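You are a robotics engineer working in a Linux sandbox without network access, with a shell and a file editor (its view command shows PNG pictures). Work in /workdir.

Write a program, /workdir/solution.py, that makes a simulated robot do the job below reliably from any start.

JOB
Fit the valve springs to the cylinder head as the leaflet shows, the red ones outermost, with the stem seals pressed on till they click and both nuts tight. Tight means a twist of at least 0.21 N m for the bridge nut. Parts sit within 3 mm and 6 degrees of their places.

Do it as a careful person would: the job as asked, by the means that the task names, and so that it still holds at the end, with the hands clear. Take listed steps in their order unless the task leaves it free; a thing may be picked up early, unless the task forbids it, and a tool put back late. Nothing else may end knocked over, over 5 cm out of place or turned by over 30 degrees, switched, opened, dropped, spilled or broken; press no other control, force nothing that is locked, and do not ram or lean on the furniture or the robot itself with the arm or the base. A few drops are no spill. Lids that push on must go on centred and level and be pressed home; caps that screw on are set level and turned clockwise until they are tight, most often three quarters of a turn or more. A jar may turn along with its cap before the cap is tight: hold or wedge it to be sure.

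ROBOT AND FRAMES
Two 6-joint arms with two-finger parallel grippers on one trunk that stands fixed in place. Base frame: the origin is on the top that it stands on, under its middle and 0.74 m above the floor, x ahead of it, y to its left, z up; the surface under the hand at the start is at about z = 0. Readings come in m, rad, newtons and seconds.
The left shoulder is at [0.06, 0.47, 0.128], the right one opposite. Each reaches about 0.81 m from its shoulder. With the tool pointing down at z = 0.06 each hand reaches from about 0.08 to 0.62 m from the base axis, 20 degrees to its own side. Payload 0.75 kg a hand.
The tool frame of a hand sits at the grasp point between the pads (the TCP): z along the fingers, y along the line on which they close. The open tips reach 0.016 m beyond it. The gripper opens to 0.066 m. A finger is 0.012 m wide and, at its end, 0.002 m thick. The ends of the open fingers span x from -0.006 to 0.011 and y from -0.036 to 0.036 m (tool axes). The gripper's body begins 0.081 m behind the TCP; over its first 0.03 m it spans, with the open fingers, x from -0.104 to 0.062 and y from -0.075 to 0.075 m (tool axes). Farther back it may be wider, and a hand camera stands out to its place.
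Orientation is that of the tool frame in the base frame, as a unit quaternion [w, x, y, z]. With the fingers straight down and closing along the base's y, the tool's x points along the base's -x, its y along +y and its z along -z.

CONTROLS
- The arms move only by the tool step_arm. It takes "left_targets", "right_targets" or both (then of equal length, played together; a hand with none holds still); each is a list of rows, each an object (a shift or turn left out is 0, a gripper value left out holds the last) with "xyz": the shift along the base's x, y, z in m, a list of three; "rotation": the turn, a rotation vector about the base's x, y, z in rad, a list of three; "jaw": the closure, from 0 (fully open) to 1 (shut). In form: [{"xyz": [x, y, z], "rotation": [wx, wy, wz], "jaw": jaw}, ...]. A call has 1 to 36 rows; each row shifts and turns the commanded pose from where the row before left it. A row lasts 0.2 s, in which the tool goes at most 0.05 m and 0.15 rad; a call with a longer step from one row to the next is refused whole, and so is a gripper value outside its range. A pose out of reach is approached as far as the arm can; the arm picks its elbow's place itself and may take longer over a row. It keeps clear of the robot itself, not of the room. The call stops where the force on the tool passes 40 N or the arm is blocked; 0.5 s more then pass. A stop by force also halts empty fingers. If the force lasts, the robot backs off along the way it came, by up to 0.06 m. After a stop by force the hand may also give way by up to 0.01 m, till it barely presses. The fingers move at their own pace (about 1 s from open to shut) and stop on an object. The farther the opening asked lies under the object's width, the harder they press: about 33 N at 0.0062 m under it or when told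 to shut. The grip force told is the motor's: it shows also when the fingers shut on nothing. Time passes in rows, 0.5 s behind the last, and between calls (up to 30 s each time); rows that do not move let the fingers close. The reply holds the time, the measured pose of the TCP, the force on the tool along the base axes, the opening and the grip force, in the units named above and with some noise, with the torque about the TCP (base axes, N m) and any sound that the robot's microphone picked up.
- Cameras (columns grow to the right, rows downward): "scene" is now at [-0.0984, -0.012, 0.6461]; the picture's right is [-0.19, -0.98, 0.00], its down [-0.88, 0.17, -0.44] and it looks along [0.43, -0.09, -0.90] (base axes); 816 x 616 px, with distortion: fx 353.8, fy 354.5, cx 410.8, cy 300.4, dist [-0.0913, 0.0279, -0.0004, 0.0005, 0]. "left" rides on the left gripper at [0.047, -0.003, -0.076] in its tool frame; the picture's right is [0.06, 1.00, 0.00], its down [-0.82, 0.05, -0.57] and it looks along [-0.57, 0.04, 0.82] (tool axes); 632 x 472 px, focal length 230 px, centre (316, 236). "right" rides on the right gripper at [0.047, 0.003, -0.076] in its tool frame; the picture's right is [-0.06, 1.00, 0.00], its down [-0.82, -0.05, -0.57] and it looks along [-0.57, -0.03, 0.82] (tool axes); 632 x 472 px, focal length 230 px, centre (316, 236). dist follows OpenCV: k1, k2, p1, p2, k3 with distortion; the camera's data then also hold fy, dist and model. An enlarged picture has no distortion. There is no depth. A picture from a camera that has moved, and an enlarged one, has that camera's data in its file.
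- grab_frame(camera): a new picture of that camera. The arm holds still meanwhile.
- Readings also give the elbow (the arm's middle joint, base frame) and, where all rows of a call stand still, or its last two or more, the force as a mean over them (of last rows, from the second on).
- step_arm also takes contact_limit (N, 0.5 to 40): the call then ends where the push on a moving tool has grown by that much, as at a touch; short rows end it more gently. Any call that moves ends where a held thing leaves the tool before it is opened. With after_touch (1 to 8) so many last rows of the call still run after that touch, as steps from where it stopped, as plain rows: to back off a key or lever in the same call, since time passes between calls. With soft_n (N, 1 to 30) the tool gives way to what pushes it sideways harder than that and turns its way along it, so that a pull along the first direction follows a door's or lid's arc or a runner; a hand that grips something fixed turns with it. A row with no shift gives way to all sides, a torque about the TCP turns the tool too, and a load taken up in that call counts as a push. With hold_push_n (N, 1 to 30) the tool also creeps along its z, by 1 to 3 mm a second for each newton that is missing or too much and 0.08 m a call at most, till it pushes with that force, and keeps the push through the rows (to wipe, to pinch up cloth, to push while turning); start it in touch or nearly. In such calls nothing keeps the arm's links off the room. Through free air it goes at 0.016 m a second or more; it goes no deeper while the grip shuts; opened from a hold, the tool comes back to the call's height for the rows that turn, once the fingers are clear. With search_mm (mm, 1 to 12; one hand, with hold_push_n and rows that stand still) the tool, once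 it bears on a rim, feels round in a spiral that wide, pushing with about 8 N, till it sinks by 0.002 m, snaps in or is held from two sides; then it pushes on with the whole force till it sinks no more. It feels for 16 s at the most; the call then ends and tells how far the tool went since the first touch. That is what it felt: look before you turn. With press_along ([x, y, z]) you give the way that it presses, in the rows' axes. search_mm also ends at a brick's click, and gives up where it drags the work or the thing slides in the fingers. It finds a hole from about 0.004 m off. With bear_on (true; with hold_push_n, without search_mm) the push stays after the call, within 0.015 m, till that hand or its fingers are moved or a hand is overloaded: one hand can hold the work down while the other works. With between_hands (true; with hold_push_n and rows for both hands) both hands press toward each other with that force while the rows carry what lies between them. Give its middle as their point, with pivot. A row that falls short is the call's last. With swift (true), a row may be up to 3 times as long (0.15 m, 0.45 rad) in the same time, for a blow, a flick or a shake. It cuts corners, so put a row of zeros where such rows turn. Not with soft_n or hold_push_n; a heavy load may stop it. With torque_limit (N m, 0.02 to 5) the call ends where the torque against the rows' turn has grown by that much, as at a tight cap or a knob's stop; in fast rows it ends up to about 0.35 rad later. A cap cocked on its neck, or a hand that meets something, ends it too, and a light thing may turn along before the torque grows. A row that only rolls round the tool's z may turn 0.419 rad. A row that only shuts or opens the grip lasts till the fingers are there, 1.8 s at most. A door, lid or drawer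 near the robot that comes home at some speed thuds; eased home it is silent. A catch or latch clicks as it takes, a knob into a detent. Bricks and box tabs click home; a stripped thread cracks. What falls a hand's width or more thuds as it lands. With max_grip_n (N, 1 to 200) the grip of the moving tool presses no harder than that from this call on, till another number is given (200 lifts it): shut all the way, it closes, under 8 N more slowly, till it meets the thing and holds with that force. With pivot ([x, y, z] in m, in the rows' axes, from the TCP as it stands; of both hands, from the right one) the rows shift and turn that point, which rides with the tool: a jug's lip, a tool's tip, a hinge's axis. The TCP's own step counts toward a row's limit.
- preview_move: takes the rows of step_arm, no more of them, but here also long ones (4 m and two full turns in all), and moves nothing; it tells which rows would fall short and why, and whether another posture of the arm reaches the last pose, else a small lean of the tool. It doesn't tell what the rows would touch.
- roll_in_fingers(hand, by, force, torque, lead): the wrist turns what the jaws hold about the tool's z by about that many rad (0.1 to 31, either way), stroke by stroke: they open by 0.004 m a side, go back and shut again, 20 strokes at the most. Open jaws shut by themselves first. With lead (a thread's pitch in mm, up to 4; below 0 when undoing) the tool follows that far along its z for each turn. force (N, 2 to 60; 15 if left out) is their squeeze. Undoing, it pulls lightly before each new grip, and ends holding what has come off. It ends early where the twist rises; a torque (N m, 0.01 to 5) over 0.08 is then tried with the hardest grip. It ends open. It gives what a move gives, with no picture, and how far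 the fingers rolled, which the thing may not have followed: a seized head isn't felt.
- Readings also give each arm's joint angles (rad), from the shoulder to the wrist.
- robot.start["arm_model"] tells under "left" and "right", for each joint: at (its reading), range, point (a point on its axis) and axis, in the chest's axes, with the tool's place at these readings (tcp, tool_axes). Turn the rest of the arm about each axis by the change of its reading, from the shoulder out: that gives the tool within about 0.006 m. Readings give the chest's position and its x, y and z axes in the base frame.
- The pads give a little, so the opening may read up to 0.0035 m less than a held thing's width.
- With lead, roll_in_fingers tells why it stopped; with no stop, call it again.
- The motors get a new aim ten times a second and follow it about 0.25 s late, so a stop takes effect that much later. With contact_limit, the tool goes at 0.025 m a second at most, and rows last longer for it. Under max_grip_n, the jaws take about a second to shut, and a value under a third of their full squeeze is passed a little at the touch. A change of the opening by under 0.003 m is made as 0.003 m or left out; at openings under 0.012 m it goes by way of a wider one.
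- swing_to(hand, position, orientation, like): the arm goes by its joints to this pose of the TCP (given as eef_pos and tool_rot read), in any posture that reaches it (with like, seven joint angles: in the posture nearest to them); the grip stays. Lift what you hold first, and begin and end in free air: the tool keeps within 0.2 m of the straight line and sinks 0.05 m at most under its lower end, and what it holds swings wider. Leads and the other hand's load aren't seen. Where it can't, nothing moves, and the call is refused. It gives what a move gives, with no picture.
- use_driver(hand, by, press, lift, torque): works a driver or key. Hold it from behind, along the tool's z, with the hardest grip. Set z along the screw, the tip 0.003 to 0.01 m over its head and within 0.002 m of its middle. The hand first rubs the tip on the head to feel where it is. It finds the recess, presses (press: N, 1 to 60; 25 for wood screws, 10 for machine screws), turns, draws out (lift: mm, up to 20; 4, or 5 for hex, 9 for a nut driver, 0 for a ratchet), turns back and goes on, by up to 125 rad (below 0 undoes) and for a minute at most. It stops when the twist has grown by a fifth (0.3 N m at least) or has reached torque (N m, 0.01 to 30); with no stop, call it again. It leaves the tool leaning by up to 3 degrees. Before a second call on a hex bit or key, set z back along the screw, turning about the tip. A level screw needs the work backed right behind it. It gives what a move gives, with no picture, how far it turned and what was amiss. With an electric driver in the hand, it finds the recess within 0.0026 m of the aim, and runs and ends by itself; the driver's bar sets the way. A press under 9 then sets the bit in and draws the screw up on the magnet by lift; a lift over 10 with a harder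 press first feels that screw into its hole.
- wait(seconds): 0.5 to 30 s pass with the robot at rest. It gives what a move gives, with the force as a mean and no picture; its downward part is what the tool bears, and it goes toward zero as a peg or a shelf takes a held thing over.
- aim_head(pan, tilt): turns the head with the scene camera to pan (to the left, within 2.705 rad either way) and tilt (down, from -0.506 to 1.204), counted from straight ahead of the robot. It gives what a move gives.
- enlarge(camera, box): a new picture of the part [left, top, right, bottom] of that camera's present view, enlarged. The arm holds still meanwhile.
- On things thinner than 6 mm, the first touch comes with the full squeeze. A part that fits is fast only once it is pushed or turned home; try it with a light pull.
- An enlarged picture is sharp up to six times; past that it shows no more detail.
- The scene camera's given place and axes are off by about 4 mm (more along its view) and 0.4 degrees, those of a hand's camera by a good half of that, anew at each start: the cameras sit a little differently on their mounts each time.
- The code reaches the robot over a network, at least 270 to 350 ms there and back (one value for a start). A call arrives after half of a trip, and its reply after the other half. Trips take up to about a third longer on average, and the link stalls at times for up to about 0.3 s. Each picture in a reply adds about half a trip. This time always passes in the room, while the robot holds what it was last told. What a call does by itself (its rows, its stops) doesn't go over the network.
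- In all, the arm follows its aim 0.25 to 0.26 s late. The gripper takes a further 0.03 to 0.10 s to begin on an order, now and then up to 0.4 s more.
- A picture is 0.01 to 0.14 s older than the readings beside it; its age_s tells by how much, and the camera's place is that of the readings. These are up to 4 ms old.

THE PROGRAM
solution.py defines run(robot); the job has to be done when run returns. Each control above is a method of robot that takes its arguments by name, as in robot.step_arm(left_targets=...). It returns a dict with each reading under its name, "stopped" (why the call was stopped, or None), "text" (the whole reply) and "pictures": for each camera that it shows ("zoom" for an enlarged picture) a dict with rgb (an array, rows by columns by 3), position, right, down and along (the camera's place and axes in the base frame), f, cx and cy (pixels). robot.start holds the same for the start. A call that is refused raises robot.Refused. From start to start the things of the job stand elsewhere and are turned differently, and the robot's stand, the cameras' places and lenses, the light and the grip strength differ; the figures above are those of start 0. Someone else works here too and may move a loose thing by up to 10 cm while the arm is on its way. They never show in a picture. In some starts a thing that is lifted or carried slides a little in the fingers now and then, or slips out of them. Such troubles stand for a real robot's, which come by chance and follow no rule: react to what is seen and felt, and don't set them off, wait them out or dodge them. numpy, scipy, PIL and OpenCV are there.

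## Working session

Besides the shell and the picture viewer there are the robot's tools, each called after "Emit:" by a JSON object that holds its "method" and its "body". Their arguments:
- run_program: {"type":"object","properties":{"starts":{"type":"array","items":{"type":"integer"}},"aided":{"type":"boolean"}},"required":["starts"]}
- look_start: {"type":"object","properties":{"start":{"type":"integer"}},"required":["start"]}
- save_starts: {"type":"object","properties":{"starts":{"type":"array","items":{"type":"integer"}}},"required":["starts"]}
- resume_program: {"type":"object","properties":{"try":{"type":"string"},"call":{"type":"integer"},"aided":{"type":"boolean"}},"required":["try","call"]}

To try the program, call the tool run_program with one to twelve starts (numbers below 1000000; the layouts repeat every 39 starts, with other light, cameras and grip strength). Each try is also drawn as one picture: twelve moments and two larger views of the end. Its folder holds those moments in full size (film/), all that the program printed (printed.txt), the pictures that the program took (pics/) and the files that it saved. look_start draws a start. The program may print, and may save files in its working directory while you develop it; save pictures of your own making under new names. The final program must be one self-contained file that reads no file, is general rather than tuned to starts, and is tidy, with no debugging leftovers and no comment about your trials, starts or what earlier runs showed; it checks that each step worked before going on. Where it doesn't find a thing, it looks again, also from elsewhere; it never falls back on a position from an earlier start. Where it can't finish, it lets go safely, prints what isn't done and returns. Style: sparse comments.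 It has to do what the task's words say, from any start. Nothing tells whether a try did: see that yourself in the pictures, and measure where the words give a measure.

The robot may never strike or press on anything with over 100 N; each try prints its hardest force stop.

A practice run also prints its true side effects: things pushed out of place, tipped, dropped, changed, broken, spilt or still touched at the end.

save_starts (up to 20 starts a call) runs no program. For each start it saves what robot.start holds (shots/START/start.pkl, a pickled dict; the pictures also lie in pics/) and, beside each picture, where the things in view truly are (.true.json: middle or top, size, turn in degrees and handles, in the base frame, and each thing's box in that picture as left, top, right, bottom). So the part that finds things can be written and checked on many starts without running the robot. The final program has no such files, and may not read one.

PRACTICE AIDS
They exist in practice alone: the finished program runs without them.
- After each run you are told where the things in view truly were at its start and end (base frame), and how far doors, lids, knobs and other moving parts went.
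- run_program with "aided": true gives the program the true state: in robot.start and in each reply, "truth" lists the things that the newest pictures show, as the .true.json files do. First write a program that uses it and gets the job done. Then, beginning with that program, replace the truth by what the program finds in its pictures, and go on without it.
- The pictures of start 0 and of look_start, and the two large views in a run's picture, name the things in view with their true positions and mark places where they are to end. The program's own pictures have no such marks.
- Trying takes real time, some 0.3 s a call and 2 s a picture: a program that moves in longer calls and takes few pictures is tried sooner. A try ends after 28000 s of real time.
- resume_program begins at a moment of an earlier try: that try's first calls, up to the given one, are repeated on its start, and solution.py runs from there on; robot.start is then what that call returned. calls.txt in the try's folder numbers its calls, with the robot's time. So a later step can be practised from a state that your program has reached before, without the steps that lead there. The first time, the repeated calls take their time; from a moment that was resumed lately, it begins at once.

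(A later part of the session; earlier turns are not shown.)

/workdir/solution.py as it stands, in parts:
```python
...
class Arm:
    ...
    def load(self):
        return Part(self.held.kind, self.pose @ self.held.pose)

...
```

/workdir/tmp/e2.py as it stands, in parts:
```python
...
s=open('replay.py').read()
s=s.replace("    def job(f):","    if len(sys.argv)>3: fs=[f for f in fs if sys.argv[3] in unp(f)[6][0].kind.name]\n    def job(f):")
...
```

View /workdir/tmp/z2.png

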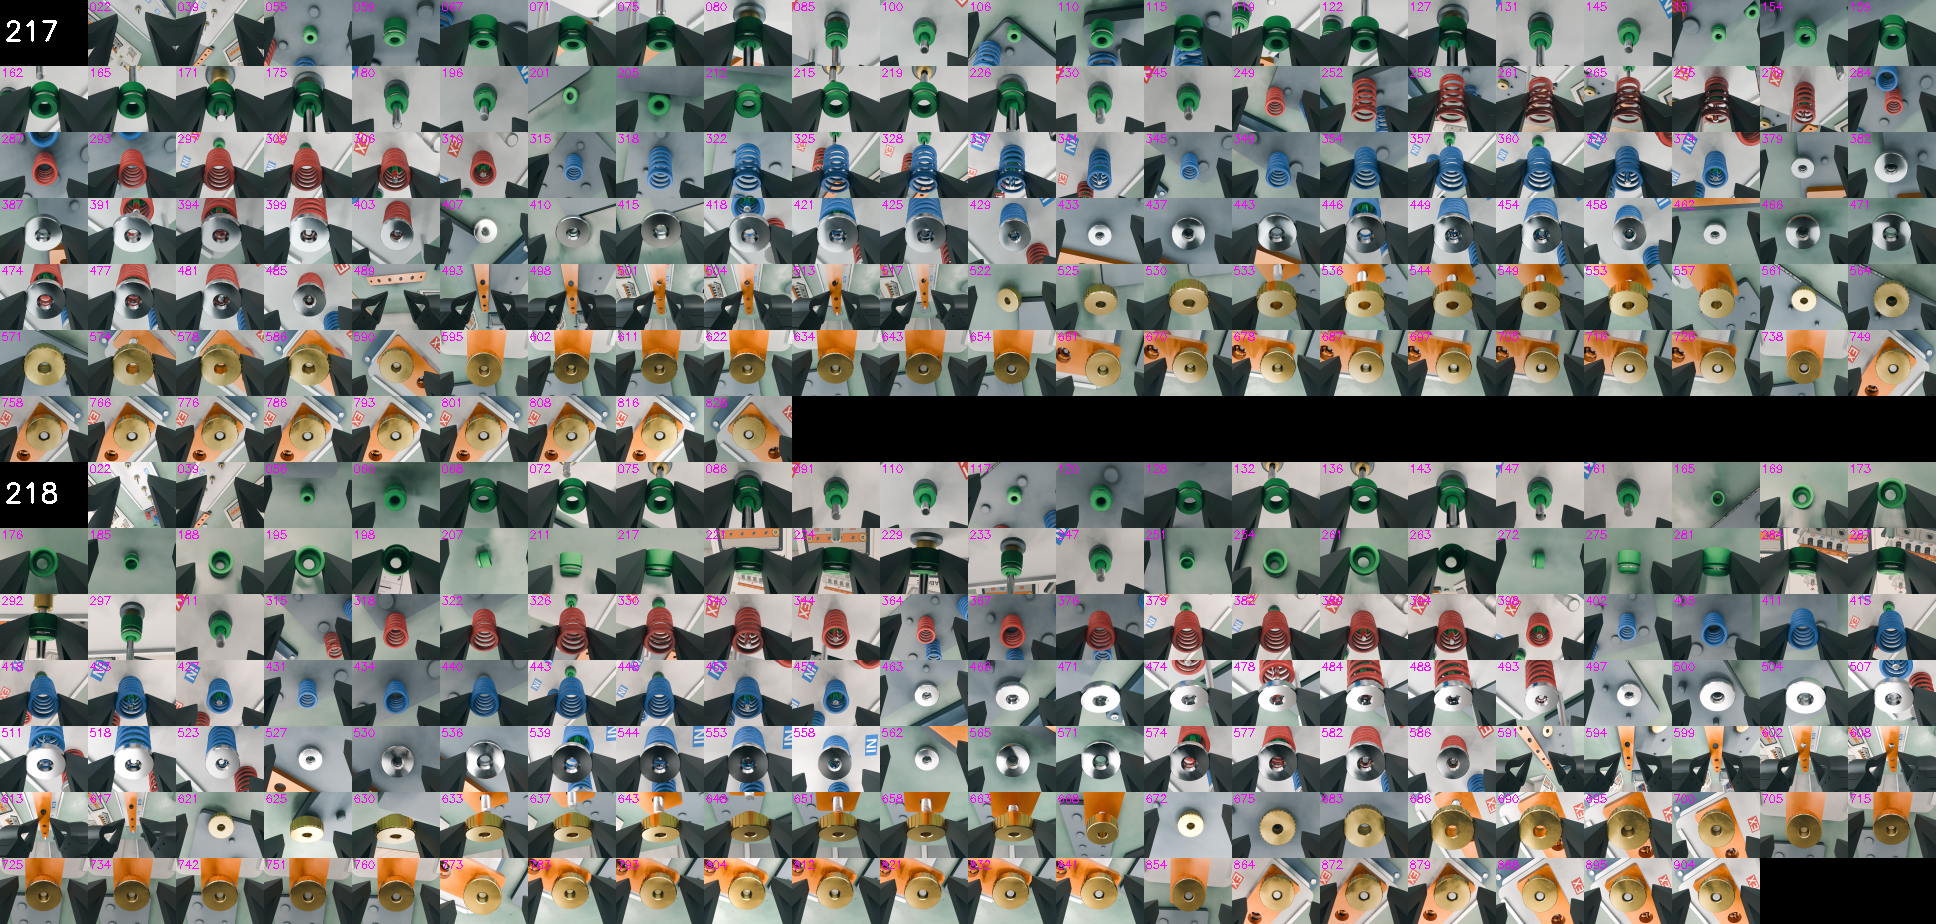

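View /workdir/tmp/z3.png

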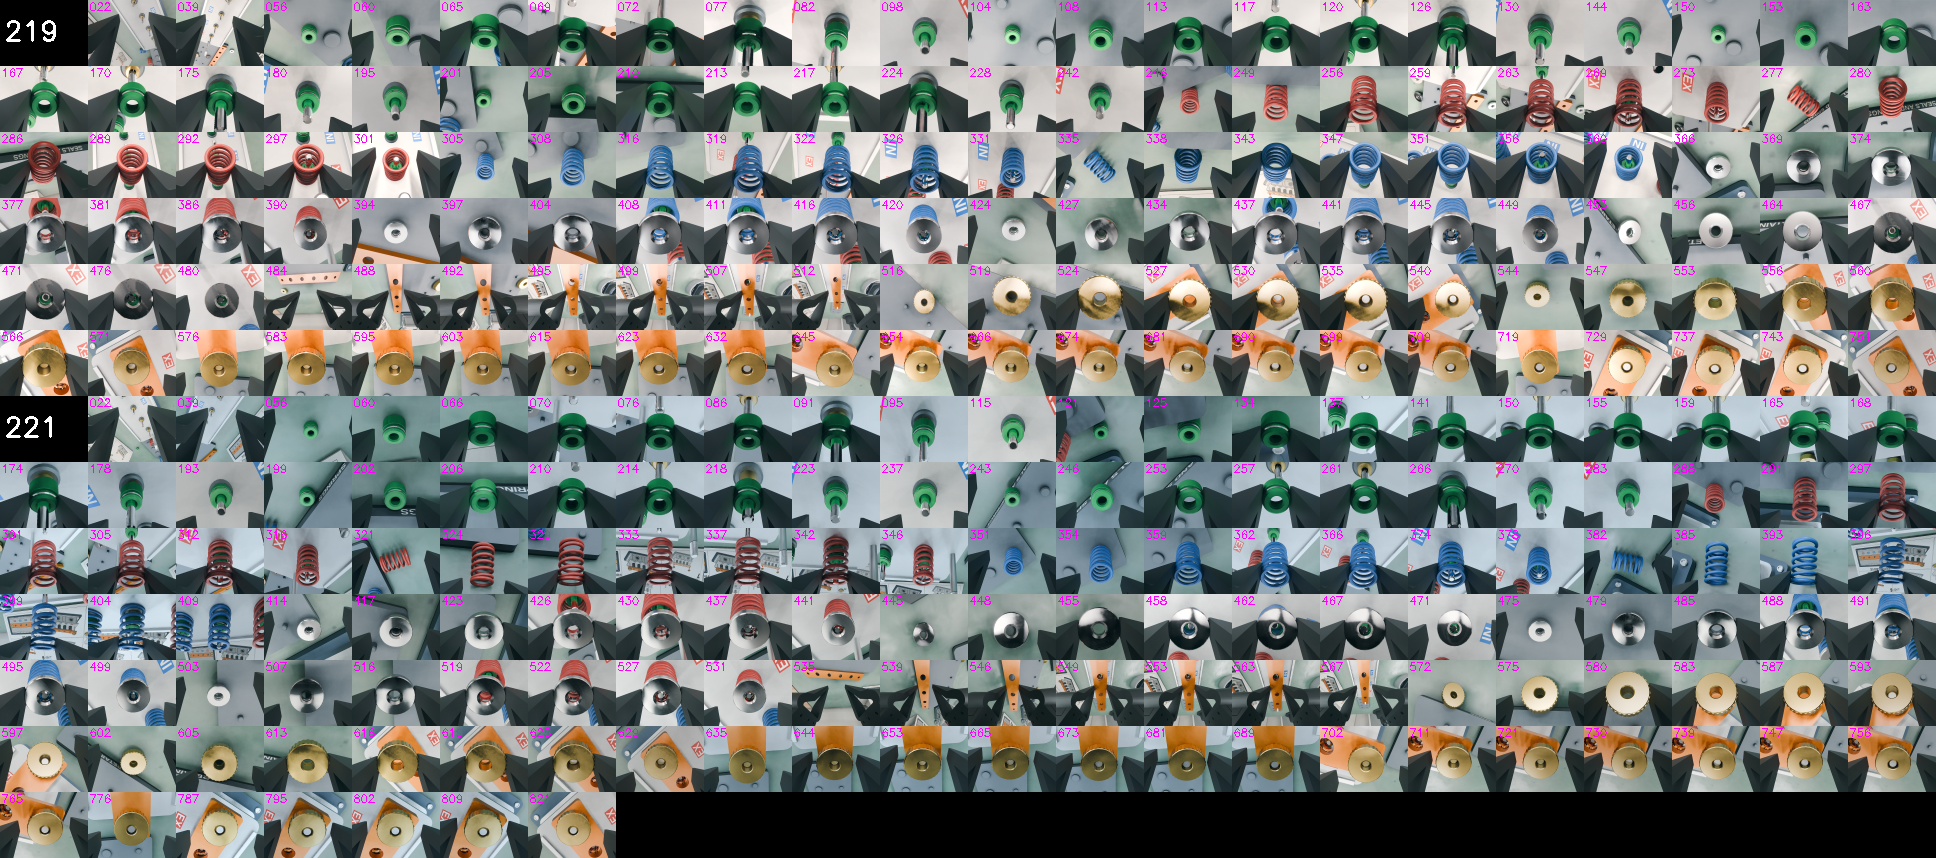

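View /workdir/tmp/z4.png

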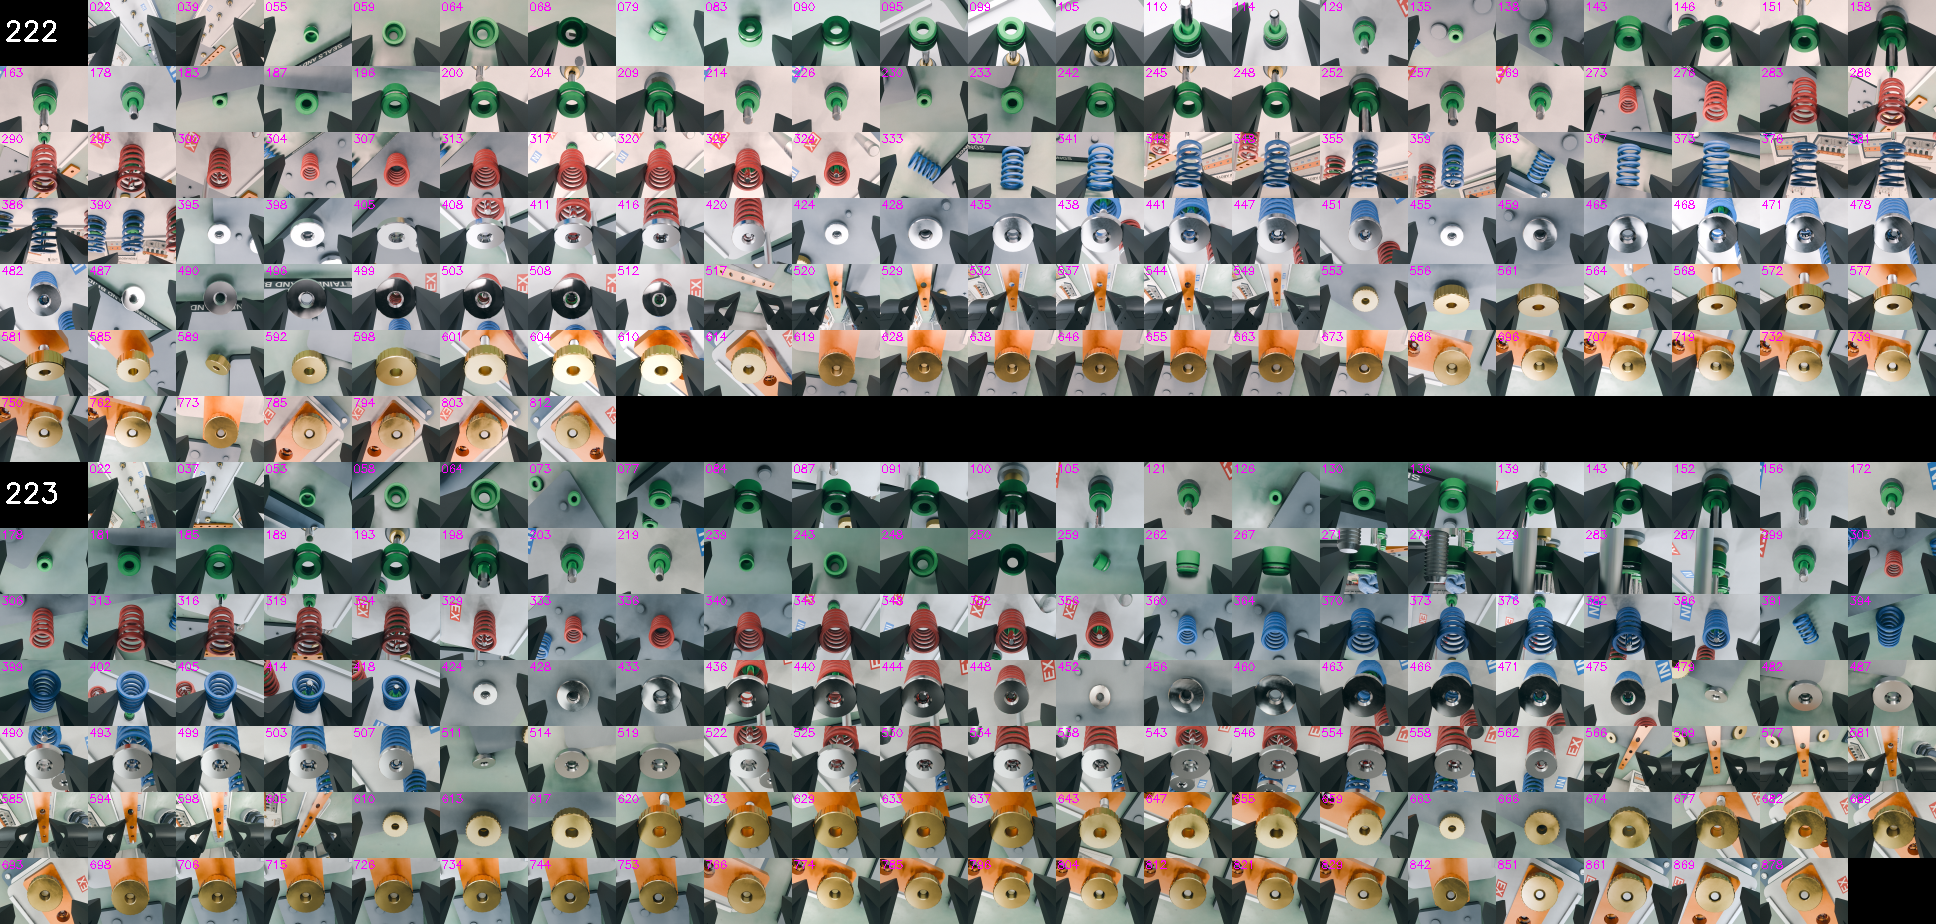

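View /workdir/tmp/z5.png

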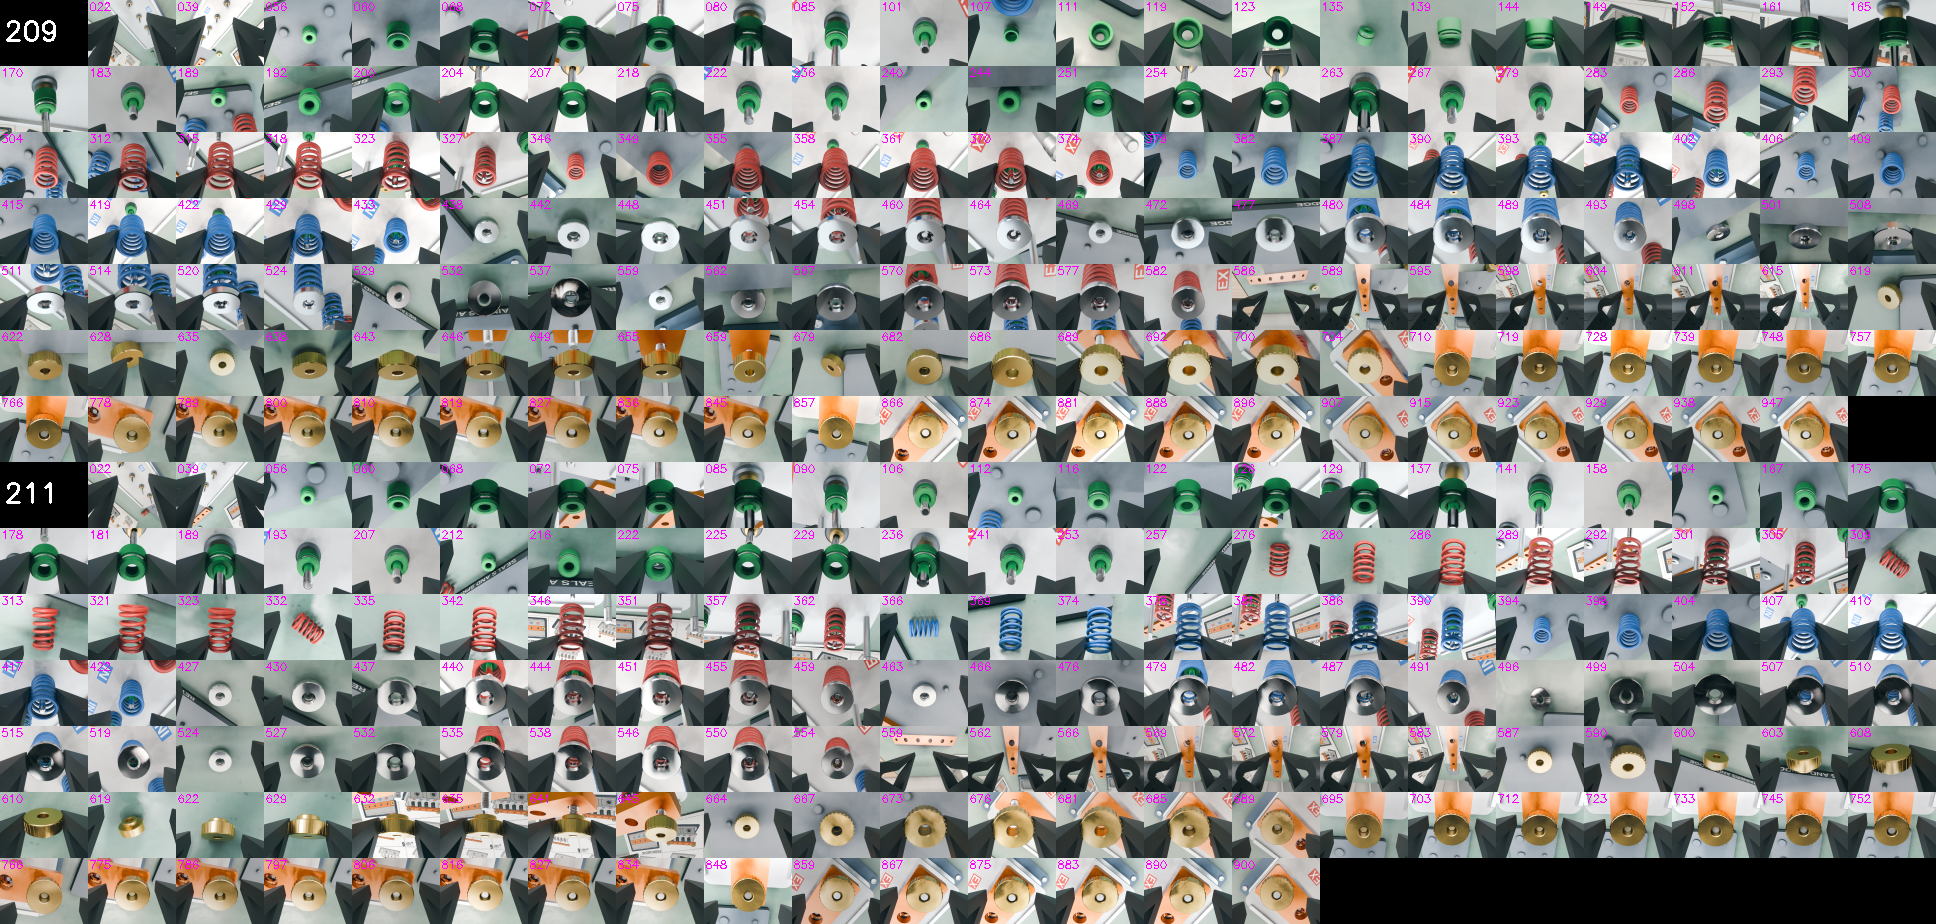

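View /workdir/tmp/z6.png

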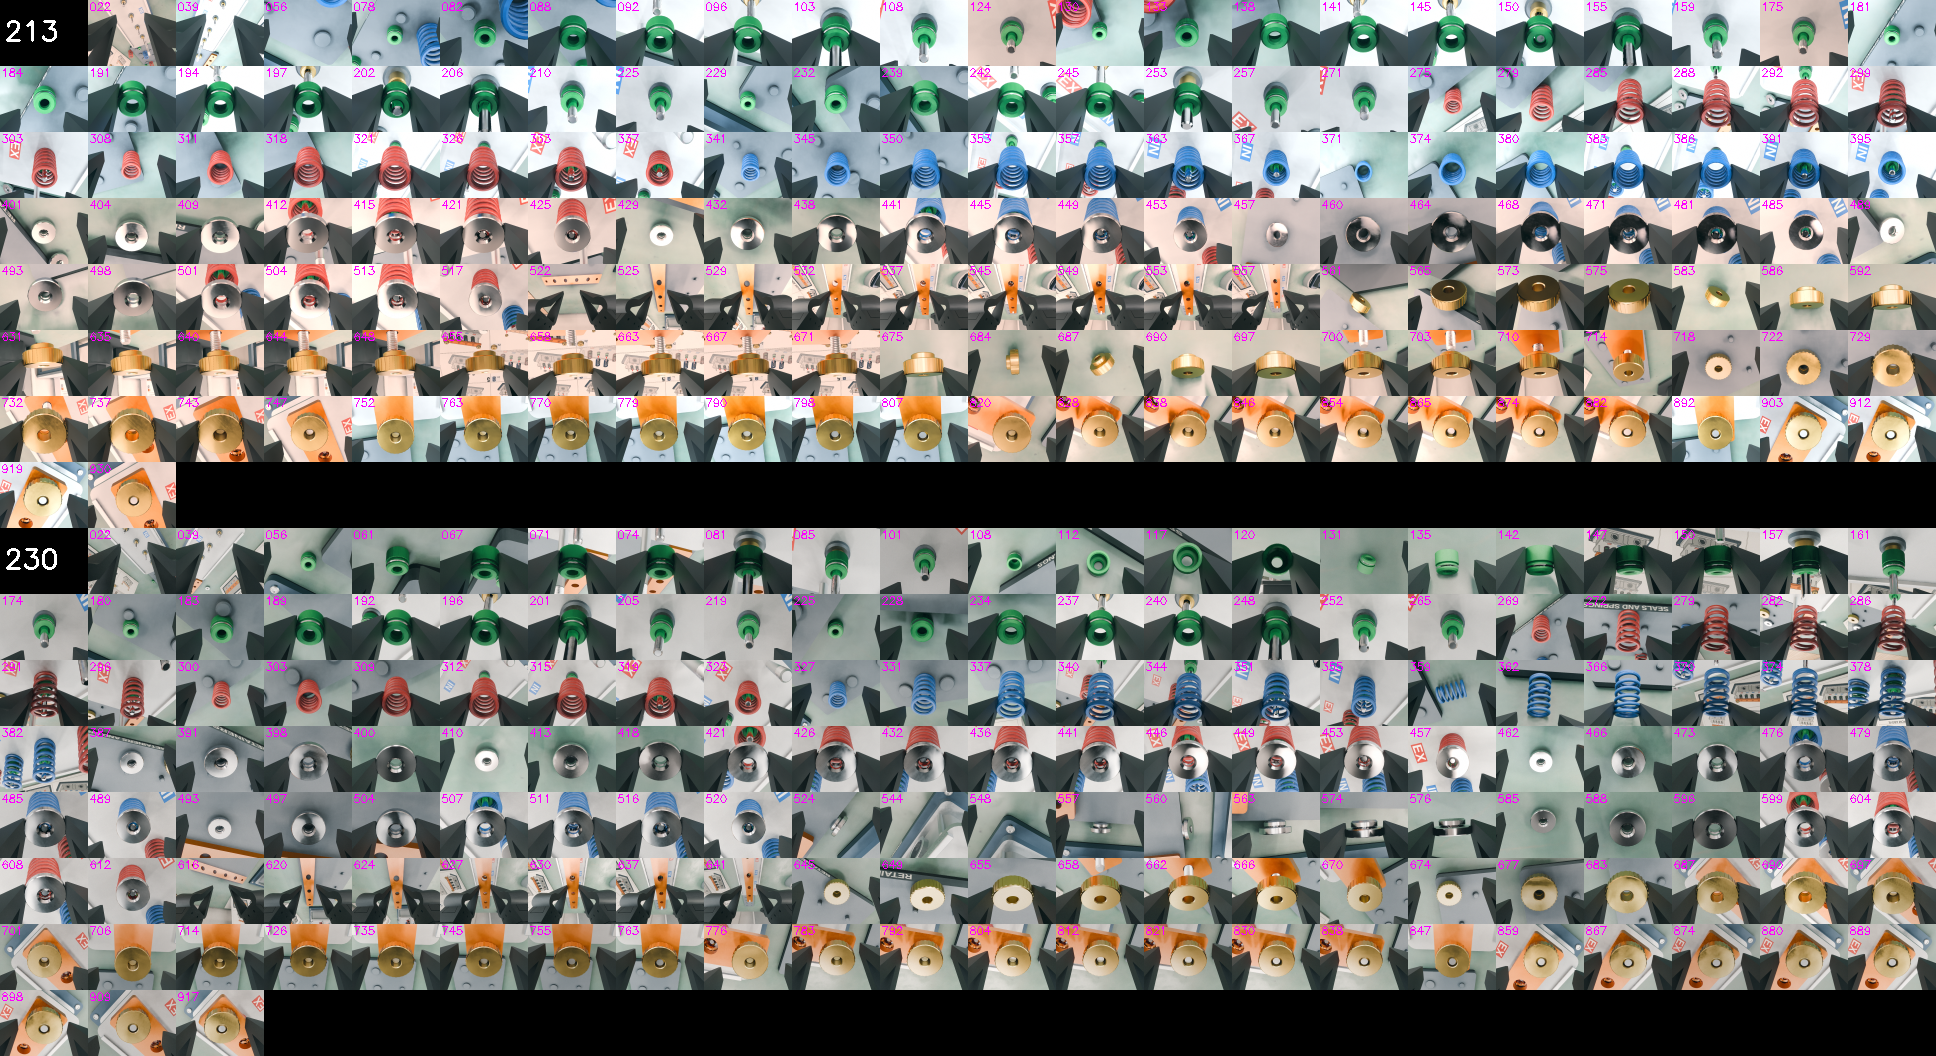

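View /workdir/tmp/z7.png

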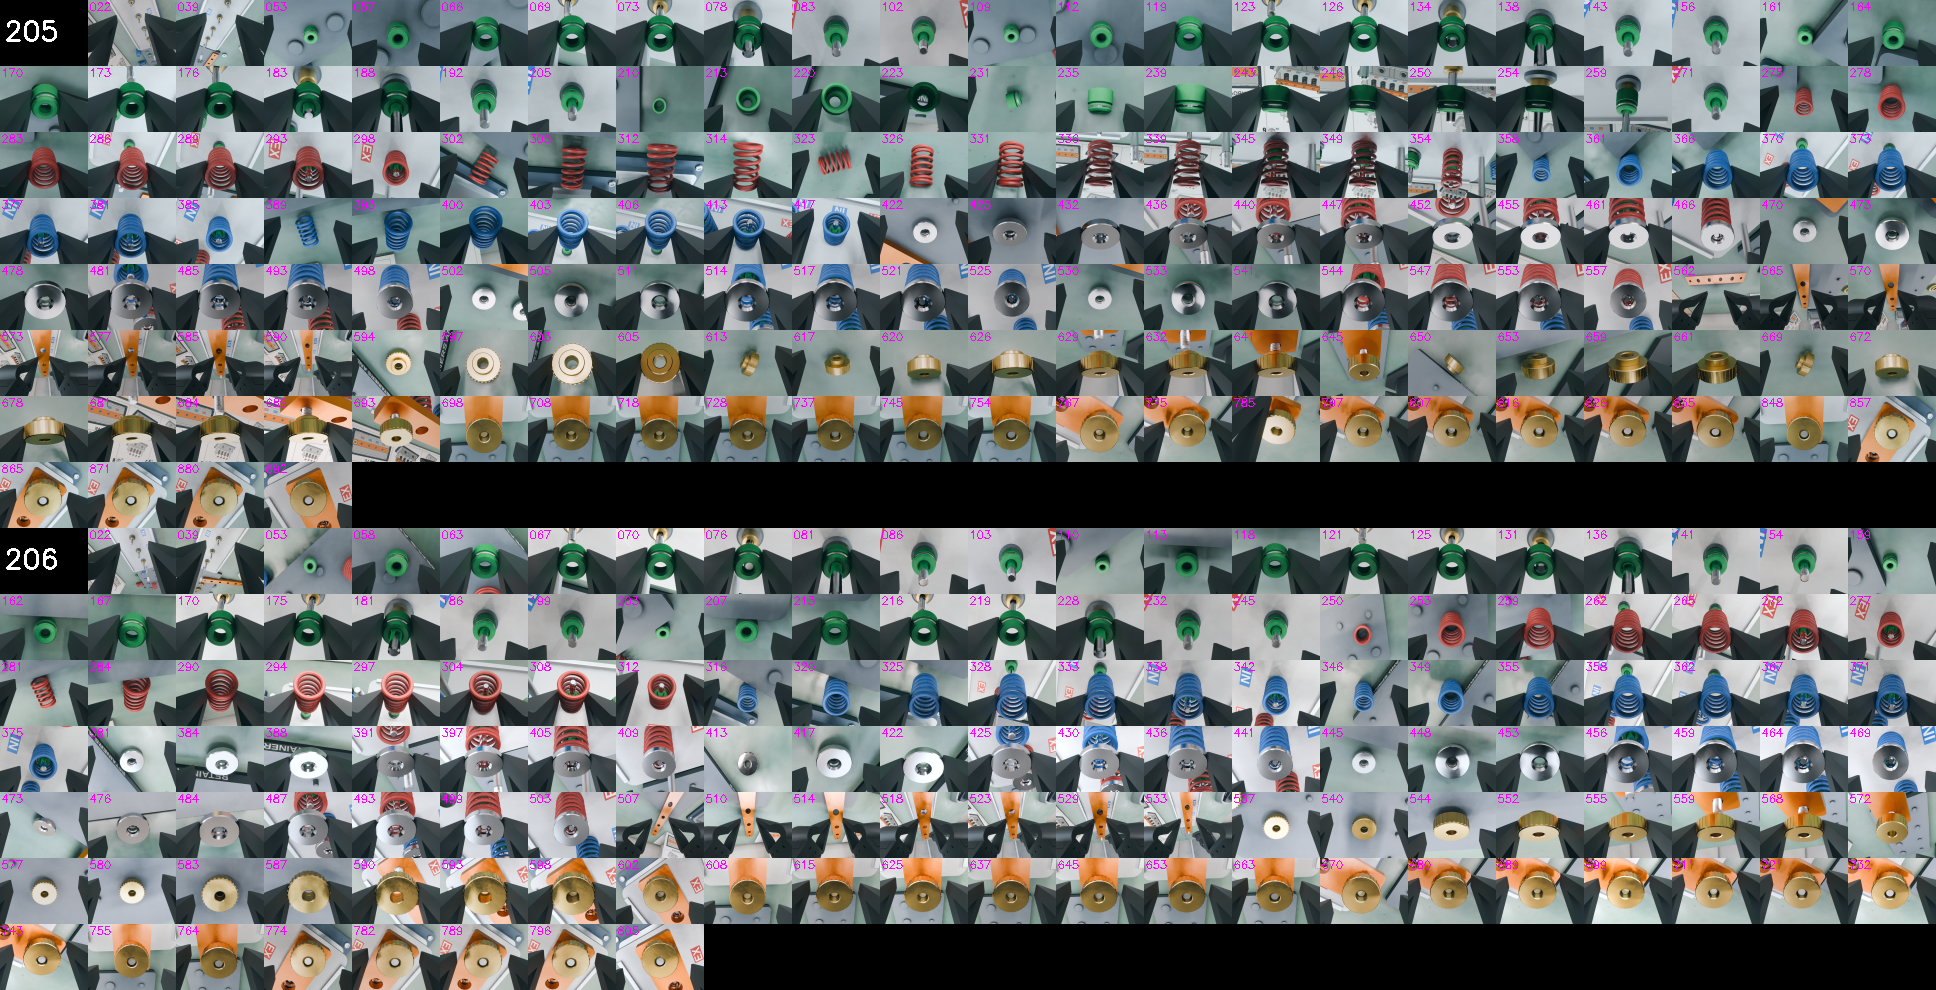

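View /workdir/tmp/z8.png

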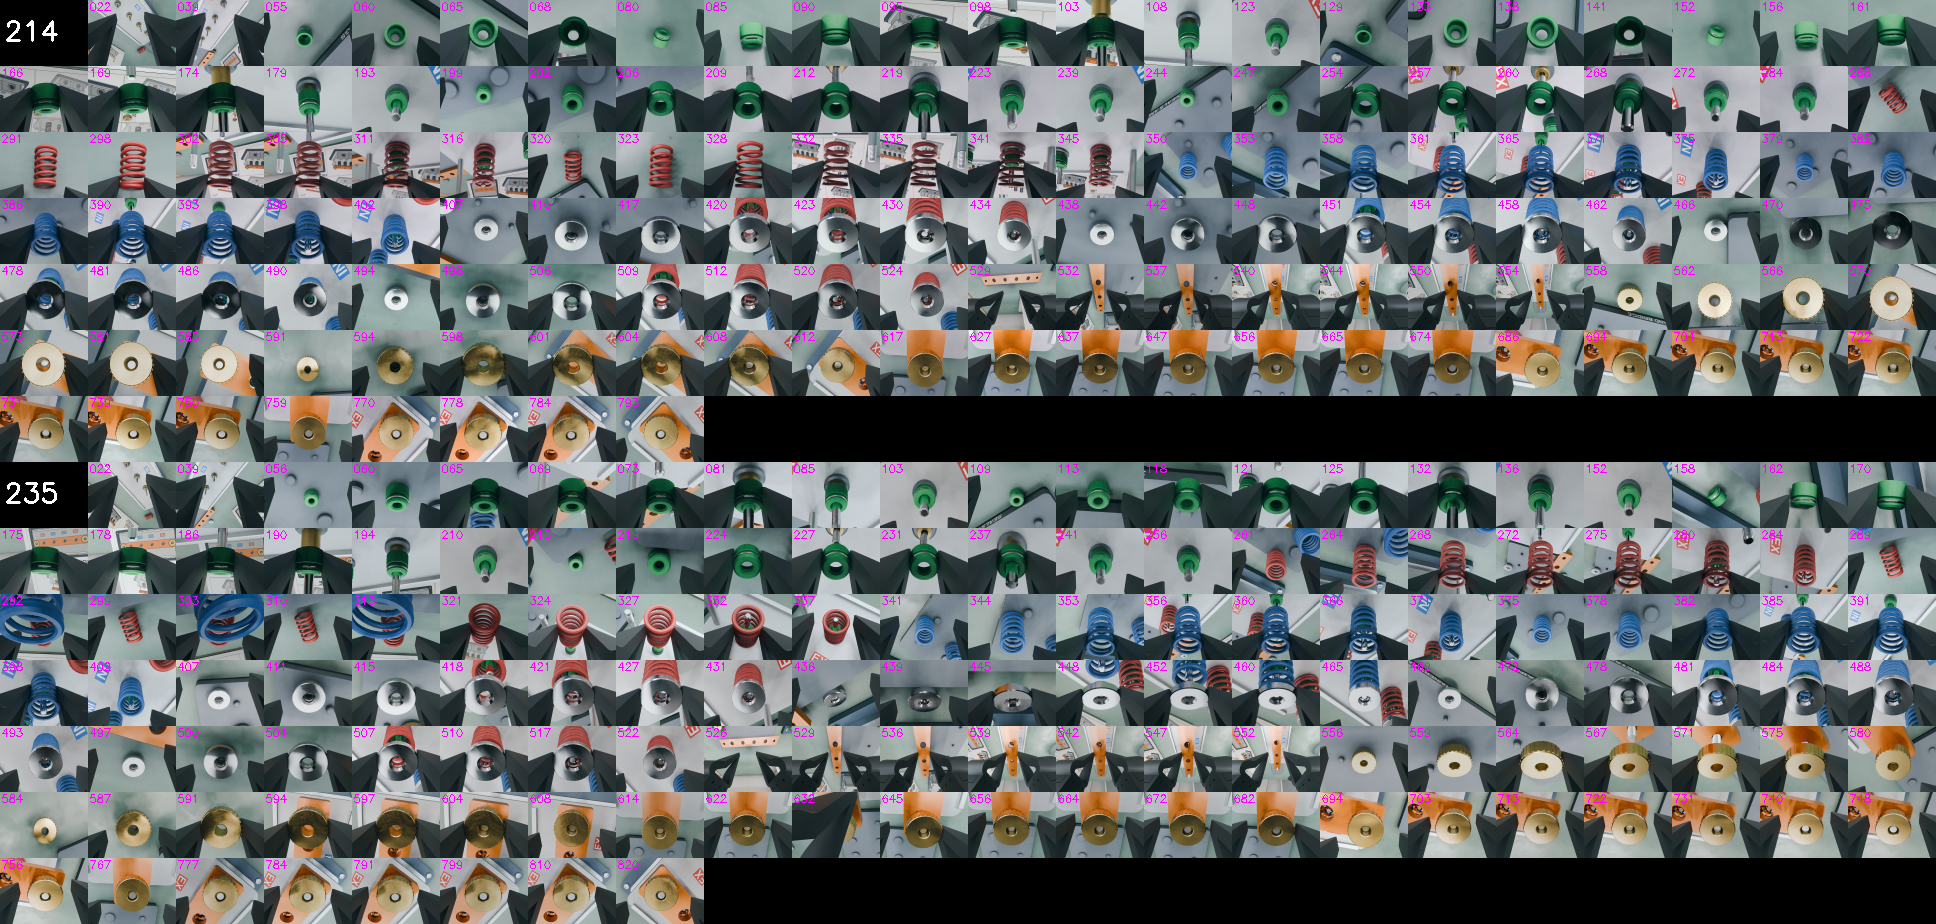

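```bash
cd /workdir && cat > tmp/odd.py <<'E'
import sys,os,json,numpy as np
d,lo,hi=sys.argv[1],int(sys.argv[2]),int(sys.argv[3])
for f in sorted(os.listdir(f'runs/{d}/pics'),key=lambda s:int(s.split('_')[0])):
    n=int(f.split('_')[0])
    if f.endswith('.json') and lo<=n<=hi and 'zoom' not in f:
        j=json.load(open(f'runs/{d}/pics/{f}')); print(f,j['position'],j['right'],j['along'],j['age_s'])
E
./py tmp/odd.py 037_start205 750 810; echo; ./py tmp/odd.py 037_start235 605 660; sed -n 1137,1211p solution.py; ls runs/037_start205/pics | grep -E '^(77|78|79)' | grep png; ls runs/037_start235/pics | grep -E '^(62|63|64)' | grep png
```

```text
753_left.json [0.2231, 0.1118, 0.2241] [-0.9976, 0.0662, -0.023] [0.0577, 0.5896, -0.8057] 0.024
766_right.json [0.26, -0.037, 0.261] [0.5483, -0.8358, -0.0295] [-0.4968, -0.2972, -0.8154] 0.042
774_right.json [0.2568, -0.039, 0.2238] [0.5482, -0.8353, -0.0416] [-0.4976, -0.2858, -0.819] 0.052
784_right.json [0.2873, -0.0495, 0.2248] [0.479, -0.8756, -0.0623] [-0.4839, -0.2041, -0.8509] 0.051
796_right.json [0.2609, -0.0368, 0.2319] [0.5443, -0.8376, -0.0469] [-0.4927, -0.274, -0.826] 0.052
806_right.json [0.2643, -0.0367, 0.2306] [0.5349, -0.844, -0.038] [-0.4903, -0.2735, -0.8275] 0.028

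607_right.json [0.3171, -0.2045, 0.2672] [-0.9935, -0.08, -0.0809] [0.0278, 0.5189, -0.8543] 0.037
613_left.json [0.3258, 0.0201, 0.2665] [-0.9984, -0.033, 0.0457] [-0.0563, 0.5583, -0.8278] 0.034
621_left.json [0.3258, 0.0214, 0.2327] [-0.9989, -0.0288, 0.0351] [-0.0452, 0.5438, -0.838] 0.042
631_left.json [0.2853, 0.0037, 0.2256] [-0.9977, 0.0455, 0.0511] [-0.0197, 0.5232, -0.852] 0.046
644_left.json [0.3369, 0.025, 0.2256] [-0.9977, -0.0409, 0.0547] [-0.0681, 0.5585, -0.8267] 0.044
655_left.json [0.3265, 0.0157, 0.2331] [-0.9987, -0.0168, 0.0477] [-0.0491, 0.5543, -0.8309] 0.039
    def travel(self, goal, solids):
        """To the goal by way of the joints, and just high enough to clear the solids."""
        ends = self.joints + self.chart[self.side], backward(self.side, goal)
        poses = forward(self.side, np.linspace(*ends, 41))
        lift, solids = np.zeros(len(poses)), [solid for solid in solids if solid.corners[:, 2].max() < 0.35]
        if body_clearance(solids, self.drawn_in(poses[-1:]))[0] < 0:
            raise Trouble(f"there is no room for the {self.side} hand")
        for _ in range(30):
            short = (0.018 - self.room(solids, self.drawn_in(shifted(poses, lift[:, None] * UP)))).clip(0, 0.03)
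            if short.max() < 2 * MM:
                break
            lift += short * 1.2
        lift = np.maximum(lift, ndimage.gaussian_filter1d(ndimage.maximum_filter1d(lift, 7), 1.5, mode="nearest"))
        legs = [shifted(poses[0], np.linspace(0, lift[0], 6)[:, None] * UP), shifted(poses, lift[:, None] * UP),
                shifted(poses[-1], np.linspace(lift[-1], 0, 6)[:, None] * UP)]
        paths = [self.timed(backward(self.side, self.drawn_in(leg)), pace)
                 for leg, pace, rise in zip(legs, (0.025, 0.042, 0.02), (lift[0], 1, lift[-1])) if rise > MM]
        self.go(np.vstack(paths))

    def settle(self, goal, points, within, height, tries, **options):
        """Corrects until these points of the tool are that near to where the goal has them, sideways and in height."""
        stops = 0
        for attempt in range(tries):
            miss = (carry(goal, points) - carry(self.pose, points)) / (1 + 0.15 * attempt)
            if norm(miss[..., :2]).max() < within and abs(miss[..., 2]).max() < height:
                return
            stopped = self.play(self.line(goal), 0.6, **options)
            stops += bool(stopped)
            if stopped and (stops > 1 or not options) or norm(self.force) > 26:
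                raise Trouble(f"the {self.side} hand met something")

    def jaws(self, width, **options):
        self.step([{"jaw": float(np.clip(1 - width / OPEN, 0, 1))}], **options)

    def push(self, force, seconds):
        """Presses straight down; gives what was heard."""
        rows = [{}] * min(round(seconds * 5), 36)
        reply = self.step(rows, hold_push_n=float(force), press_along=[0, 0, -1])
        if not reply["stopped"]:
            self.aim = self.joints + self.lag(self.joints, self.sides(-UP))
        return reply.get("heard") or ""

    def upright(self, point, roll):
        """The tool's pose straight down at a point, with the wrist at this angle."""
        return forward(self.side, np.r_[backward(self.side, frame(DOWN, point))[:5], roll])

    def roll(self, to, sink, pace, **options):
        """Turns the wrist to an angle while the tool sinks; gives why it stopped."""
        start, end = self.joints + self.chart[self.side], backward(self.side, shifted(self.pose, -UP * sink))
        return self.play(np.linspace(start, np.r_[end[:5], to], int(abs(to - start[5]) / pace) + 2)[1:], **options)

    def sides(self, way):
        """The way each joint turns when the tool goes this way."""
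        turned = backward(self.side, shifted(self.pose, way * 0.005)) - backward(self.side, self.pose)
        return (turned / 0.0015).clip(-1, 1)

    def rise(self, height, pace=0.012):
        goal = self.drawn_in(shifted(self.pose, UP * height))
        self.slide(goal, pace)
        if goal[2, 3] - self.pose[2, 3] > height / 3:
            self.slide(goal, pace)

    def look(self, points=None):
        """A picture from the hand, enlarged to these points if any are given."""
        if points is None:
            picture = self.robot.grab_frame(camera=self.side)["pictures"][self.side]
        else:
            self.lens.pose = self.pose @ self.mount
            box = self.lens.box(points)
            picture = self.robot.enlarge(camera=self.side, box=box)["pictures"]["zoom"]
        shot = Shot.of(picture)
        self.joints = backward(self.side, shot.pose @ inv(self.told_mount))
        shot.pose = self.pose @ self.mount
        return shot

774_right.png
775_zoom.png
784_right.png
785_zoom.png
796_right.png
797_zoom.png
621_left.png
622_zoom.png
631_left.png
632_zoom.png
644_left.png
645_zoom.png
```

```bash
cd /workdir && sed -n 1035,1082p solution.py; sed -n 1100,1136p solution.py; ./py - <<'E'
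import cv2,numpy as np
a=[cv2.imread(f'runs/037_start205/pics/{n}.png') for n in ('774_right','784_right','796_right')]
b=[cv2.imread(f'runs/037_start235/pics/{n}.png') for n in ('621_left','631_left','644_left')]
cv2.imwrite('tmp/m.png',np.vstack([np.hstack(a),np.hstack(b)]))
E
grep -n "" runs/037_start205/calls.txt | sed -n 712,750p | cut -d: -f2- | tr '\n' ';'; echo; sed -n 560,600p runs/037_start235/calls.txt | tr '\n' ';'
```

```text
class Arm:
    """Poses given to an arm and read from it are the tool's true ones, as far as the chart knows."""

    def __init__(self, robot, side, chart):
        self.robot, self.side, self.chart = robot, side, chart
        self.read(robot.start)
        self.lens = Shot.of(robot.start["pictures"][side])
        self.mount = self.told_mount = inv(forward(side, self.joints)) @ self.lens.pose
        self.aim = self.joints + self.lag(self.joints, 0)
        self.held, self.shunned, self.calibrated = None, [], False

    def read(self, reply):
        w, x, y, z = reply[self.side + "_tool_rot"]
        rot = Rotation.from_quat((x, y, z, w)).as_matrix()
        self.joints = backward(self.side, frame(rot, reply[self.side + "_eef_pos"]))
        self.width, self.force = reply[self.side + "_grip_width"], np.array(reply[self.side + "_wrist_force"])
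        return reply

    @property
    def pose(self):
        return forward(self.side, self.joints + self.chart[self.side])

    @property
    def load(self):
        return Part(self.held.kind, self.pose @ self.held.pose)

    def lag(self, joints, sides):
        """How far the joints stay behind their aims: by their weight, and by friction on the side they came from."""
        out = UPPER_ARM * np.sin(joints[..., 1:2] + UPPER_BEND) * np.eye(6)[1]
        return sides * (FRICTION + 0.026 * out) - SAG - 0.06 * out

    def strain(self, poses):
        """0 for an easy posture, more near the arm's limits, infinite beyond them."""
        q = backward(self.side, poses) - self.chart[self.side]
        room = np.minimum(q - LOWEST, HIGHEST - q).min(-1)
        room = np.minimum(room, np.maximum(1.9 - abs(q[..., 5]), 1.45 - q[..., 4]))
        return np.where(room < 0, np.inf, (1 - room / 0.3).clip(0) ** 2)

    def rows(self, path):
        targets = np.r_[[self.joints] * 4, path - self.chart[self.side]]
        sides = ((targets[4:] - targets[:-4]) / 0.0015).clip(-1, 1)
        aims = targets[4:] + self.lag(targets[4:], sides)
        poses, rows = forward(self.side, np.r_[[self.aim], aims]), []
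        for step in map(twist, poses[1:], poses):
            count = int(max(norm(step[:3]) / 0.048, norm(step[3:]) / 0.145)) + 1
            rows += [{"xyz": (step[:3] / count).tolist(), "rotation": (step[3:] / count).tolist()}] * count
        return rows, aims[-1], sides[-1]

        self.aim = aim + trust * (aim.clip(least, most) - aim)

    def timed(self, path, pace):
        """The joint path, as rows that start and end gently and go at most about pace a row."""
        poses = forward(self.side, path)
        steps = np.array(list(map(twist, poses[1:], poses)))
        way = np.r_[0, np.cumsum(np.maximum(norm(steps[:, :3]) / pace, norm(steps[:, 3:]) / 0.14) + 1e-6)]
        ticks = eased(int(1.5 * way[-1]) + 2) * way[-1]
        return np.transpose([np.interp(ticks, way, column) for column in path.T])

    def line(self, goal, pace=0.012):
        start = self.pose
        poses = np.array([twisted(start, twist(goal, start) * k / 8) for k in range(9)])
        return self.timed(backward(self.side, poses), pace)

    def go(self, path, trust=1.0, **options):
        stopped = self.play(path, trust, **options)
        if stopped:
            raise Trouble(f"the {self.side} arm was stopped: {stopped}")

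    def slide(self, goal, pace=0.012, **options):
        self.go(self.line(self.drawn_in(goal), pace), **options)

    def drawn_in(self, poses):
        """The poses, moved level as far as it takes to reach them and to keep off the wall."""
        if HEAD in self.chart.known:
            gap = WALL.at(self.chart.place(HEAD)).gap(carry(poses, BODY)).min(-1)
            poses = shifted(poses, EX * gap.clip(None, 0)[..., None])
        wrist = poses[..., :3, 3] - poses[..., :3, 2] * HAND - SHOULDER[self.side]
        over = norm(wrist[..., :2]) - np.sqrt((0.599 ** 2 - wrist[..., 2] ** 2).clip(0.01))
        return shifted(poses, -unit(wrist * (1, 1, 0)) * over.clip(0)[..., None])

    def room(self, solids, poses, width=None):
        """For each pose, how near the hand and what it holds come to the solids."""
        points = [fingers(width or self.width)] + ([self.held.hull] if self.held else [])
        return np.minimum(clearance(solids, poses, np.vstack(points)), body_clearance(solids, poses))

712 1330.2 s step_arm;713 1331.3 s step_arm;714 1332.5 s step_arm;715 1340.6 s step_arm;716 1340.9 s grab_frame;717 1341.6 s enlarge;718 1343.4 s step_arm;719 1344.7 s step_arm;720 1346.0 s step_arm;721 1347.4 s step_arm;722 1355.5 s step_arm;723 1356.8 s step_arm;724 1364.8 s step_arm;725 1365.2 s grab_frame;726 1365.8 s enlarge;727 1368.1 s step_arm;728 1369.9 s step_arm;729 1371.4 s step_arm;730 1372.7 s step_arm;731 1374.0 s step_arm;732 1375.2 s step_arm;733 1383.3 s step_arm;734 1384.5 s step_arm;735 1392.6 s step_arm;736 1393.7 s step_arm;737 1394.0 s grab_frame;738 1394.6 s enlarge;739 1396.3 s step_arm;740 1397.5 s step_arm;741 1398.8 s step_arm;742 1400.3 s step_arm;743 1409.1 s step_arm;744 1410.3 s step_arm;745 1411.6 s step_arm;746 1419.6 s step_arm;747 1420.0 s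 grab_frame;748 1420.6 s enlarge;749 1422.3 s step_arm;750 1423.7 s step_arm;
560 976.4 s enlarge;561 978.7 s step_arm;562 980.0 s step_arm;563 981.5 s step_arm;564 989.6 s step_arm;565 990.8 s step_arm;566 998.9 s step_arm;567 999.2 s grab_frame;568 999.9 s enlarge;569 1001.5 s step_arm;570 1002.8 s step_arm;571 1004.1 s step_arm;572 1005.5 s step_arm;573 1013.6 s step_arm;574 1014.9 s step_arm;575 1023.0 s step_arm;576 1023.3 s grab_frame;577 1023.9 s enlarge;578 1026.7 s step_arm;579 1028.1 s step_arm;580 1029.6 s step_arm;581 1031.1 s step_arm;582 1032.5 s step_arm;583 1034.0 s step_arm;584 1042.1 s step_arm;585 1043.3 s step_arm;586 1044.6 s step_arm;587 1052.7 s step_arm;588 1053.8 s step_arm;589 1054.2 s grab_frame;590 1054.8 s enlarge;591 1056.7 s step_arm;592 1058.2 s step_arm;593 1059.4 s step_arm;594 1060.7 s step_arm;595 1062.2 s step_arm;596 1070.2 s step_arm;597 1071.5 s step_arm;598 1079.5 s step_arm;599 1079.9 s grab_frame;600 1080.5 s enlarge;
```

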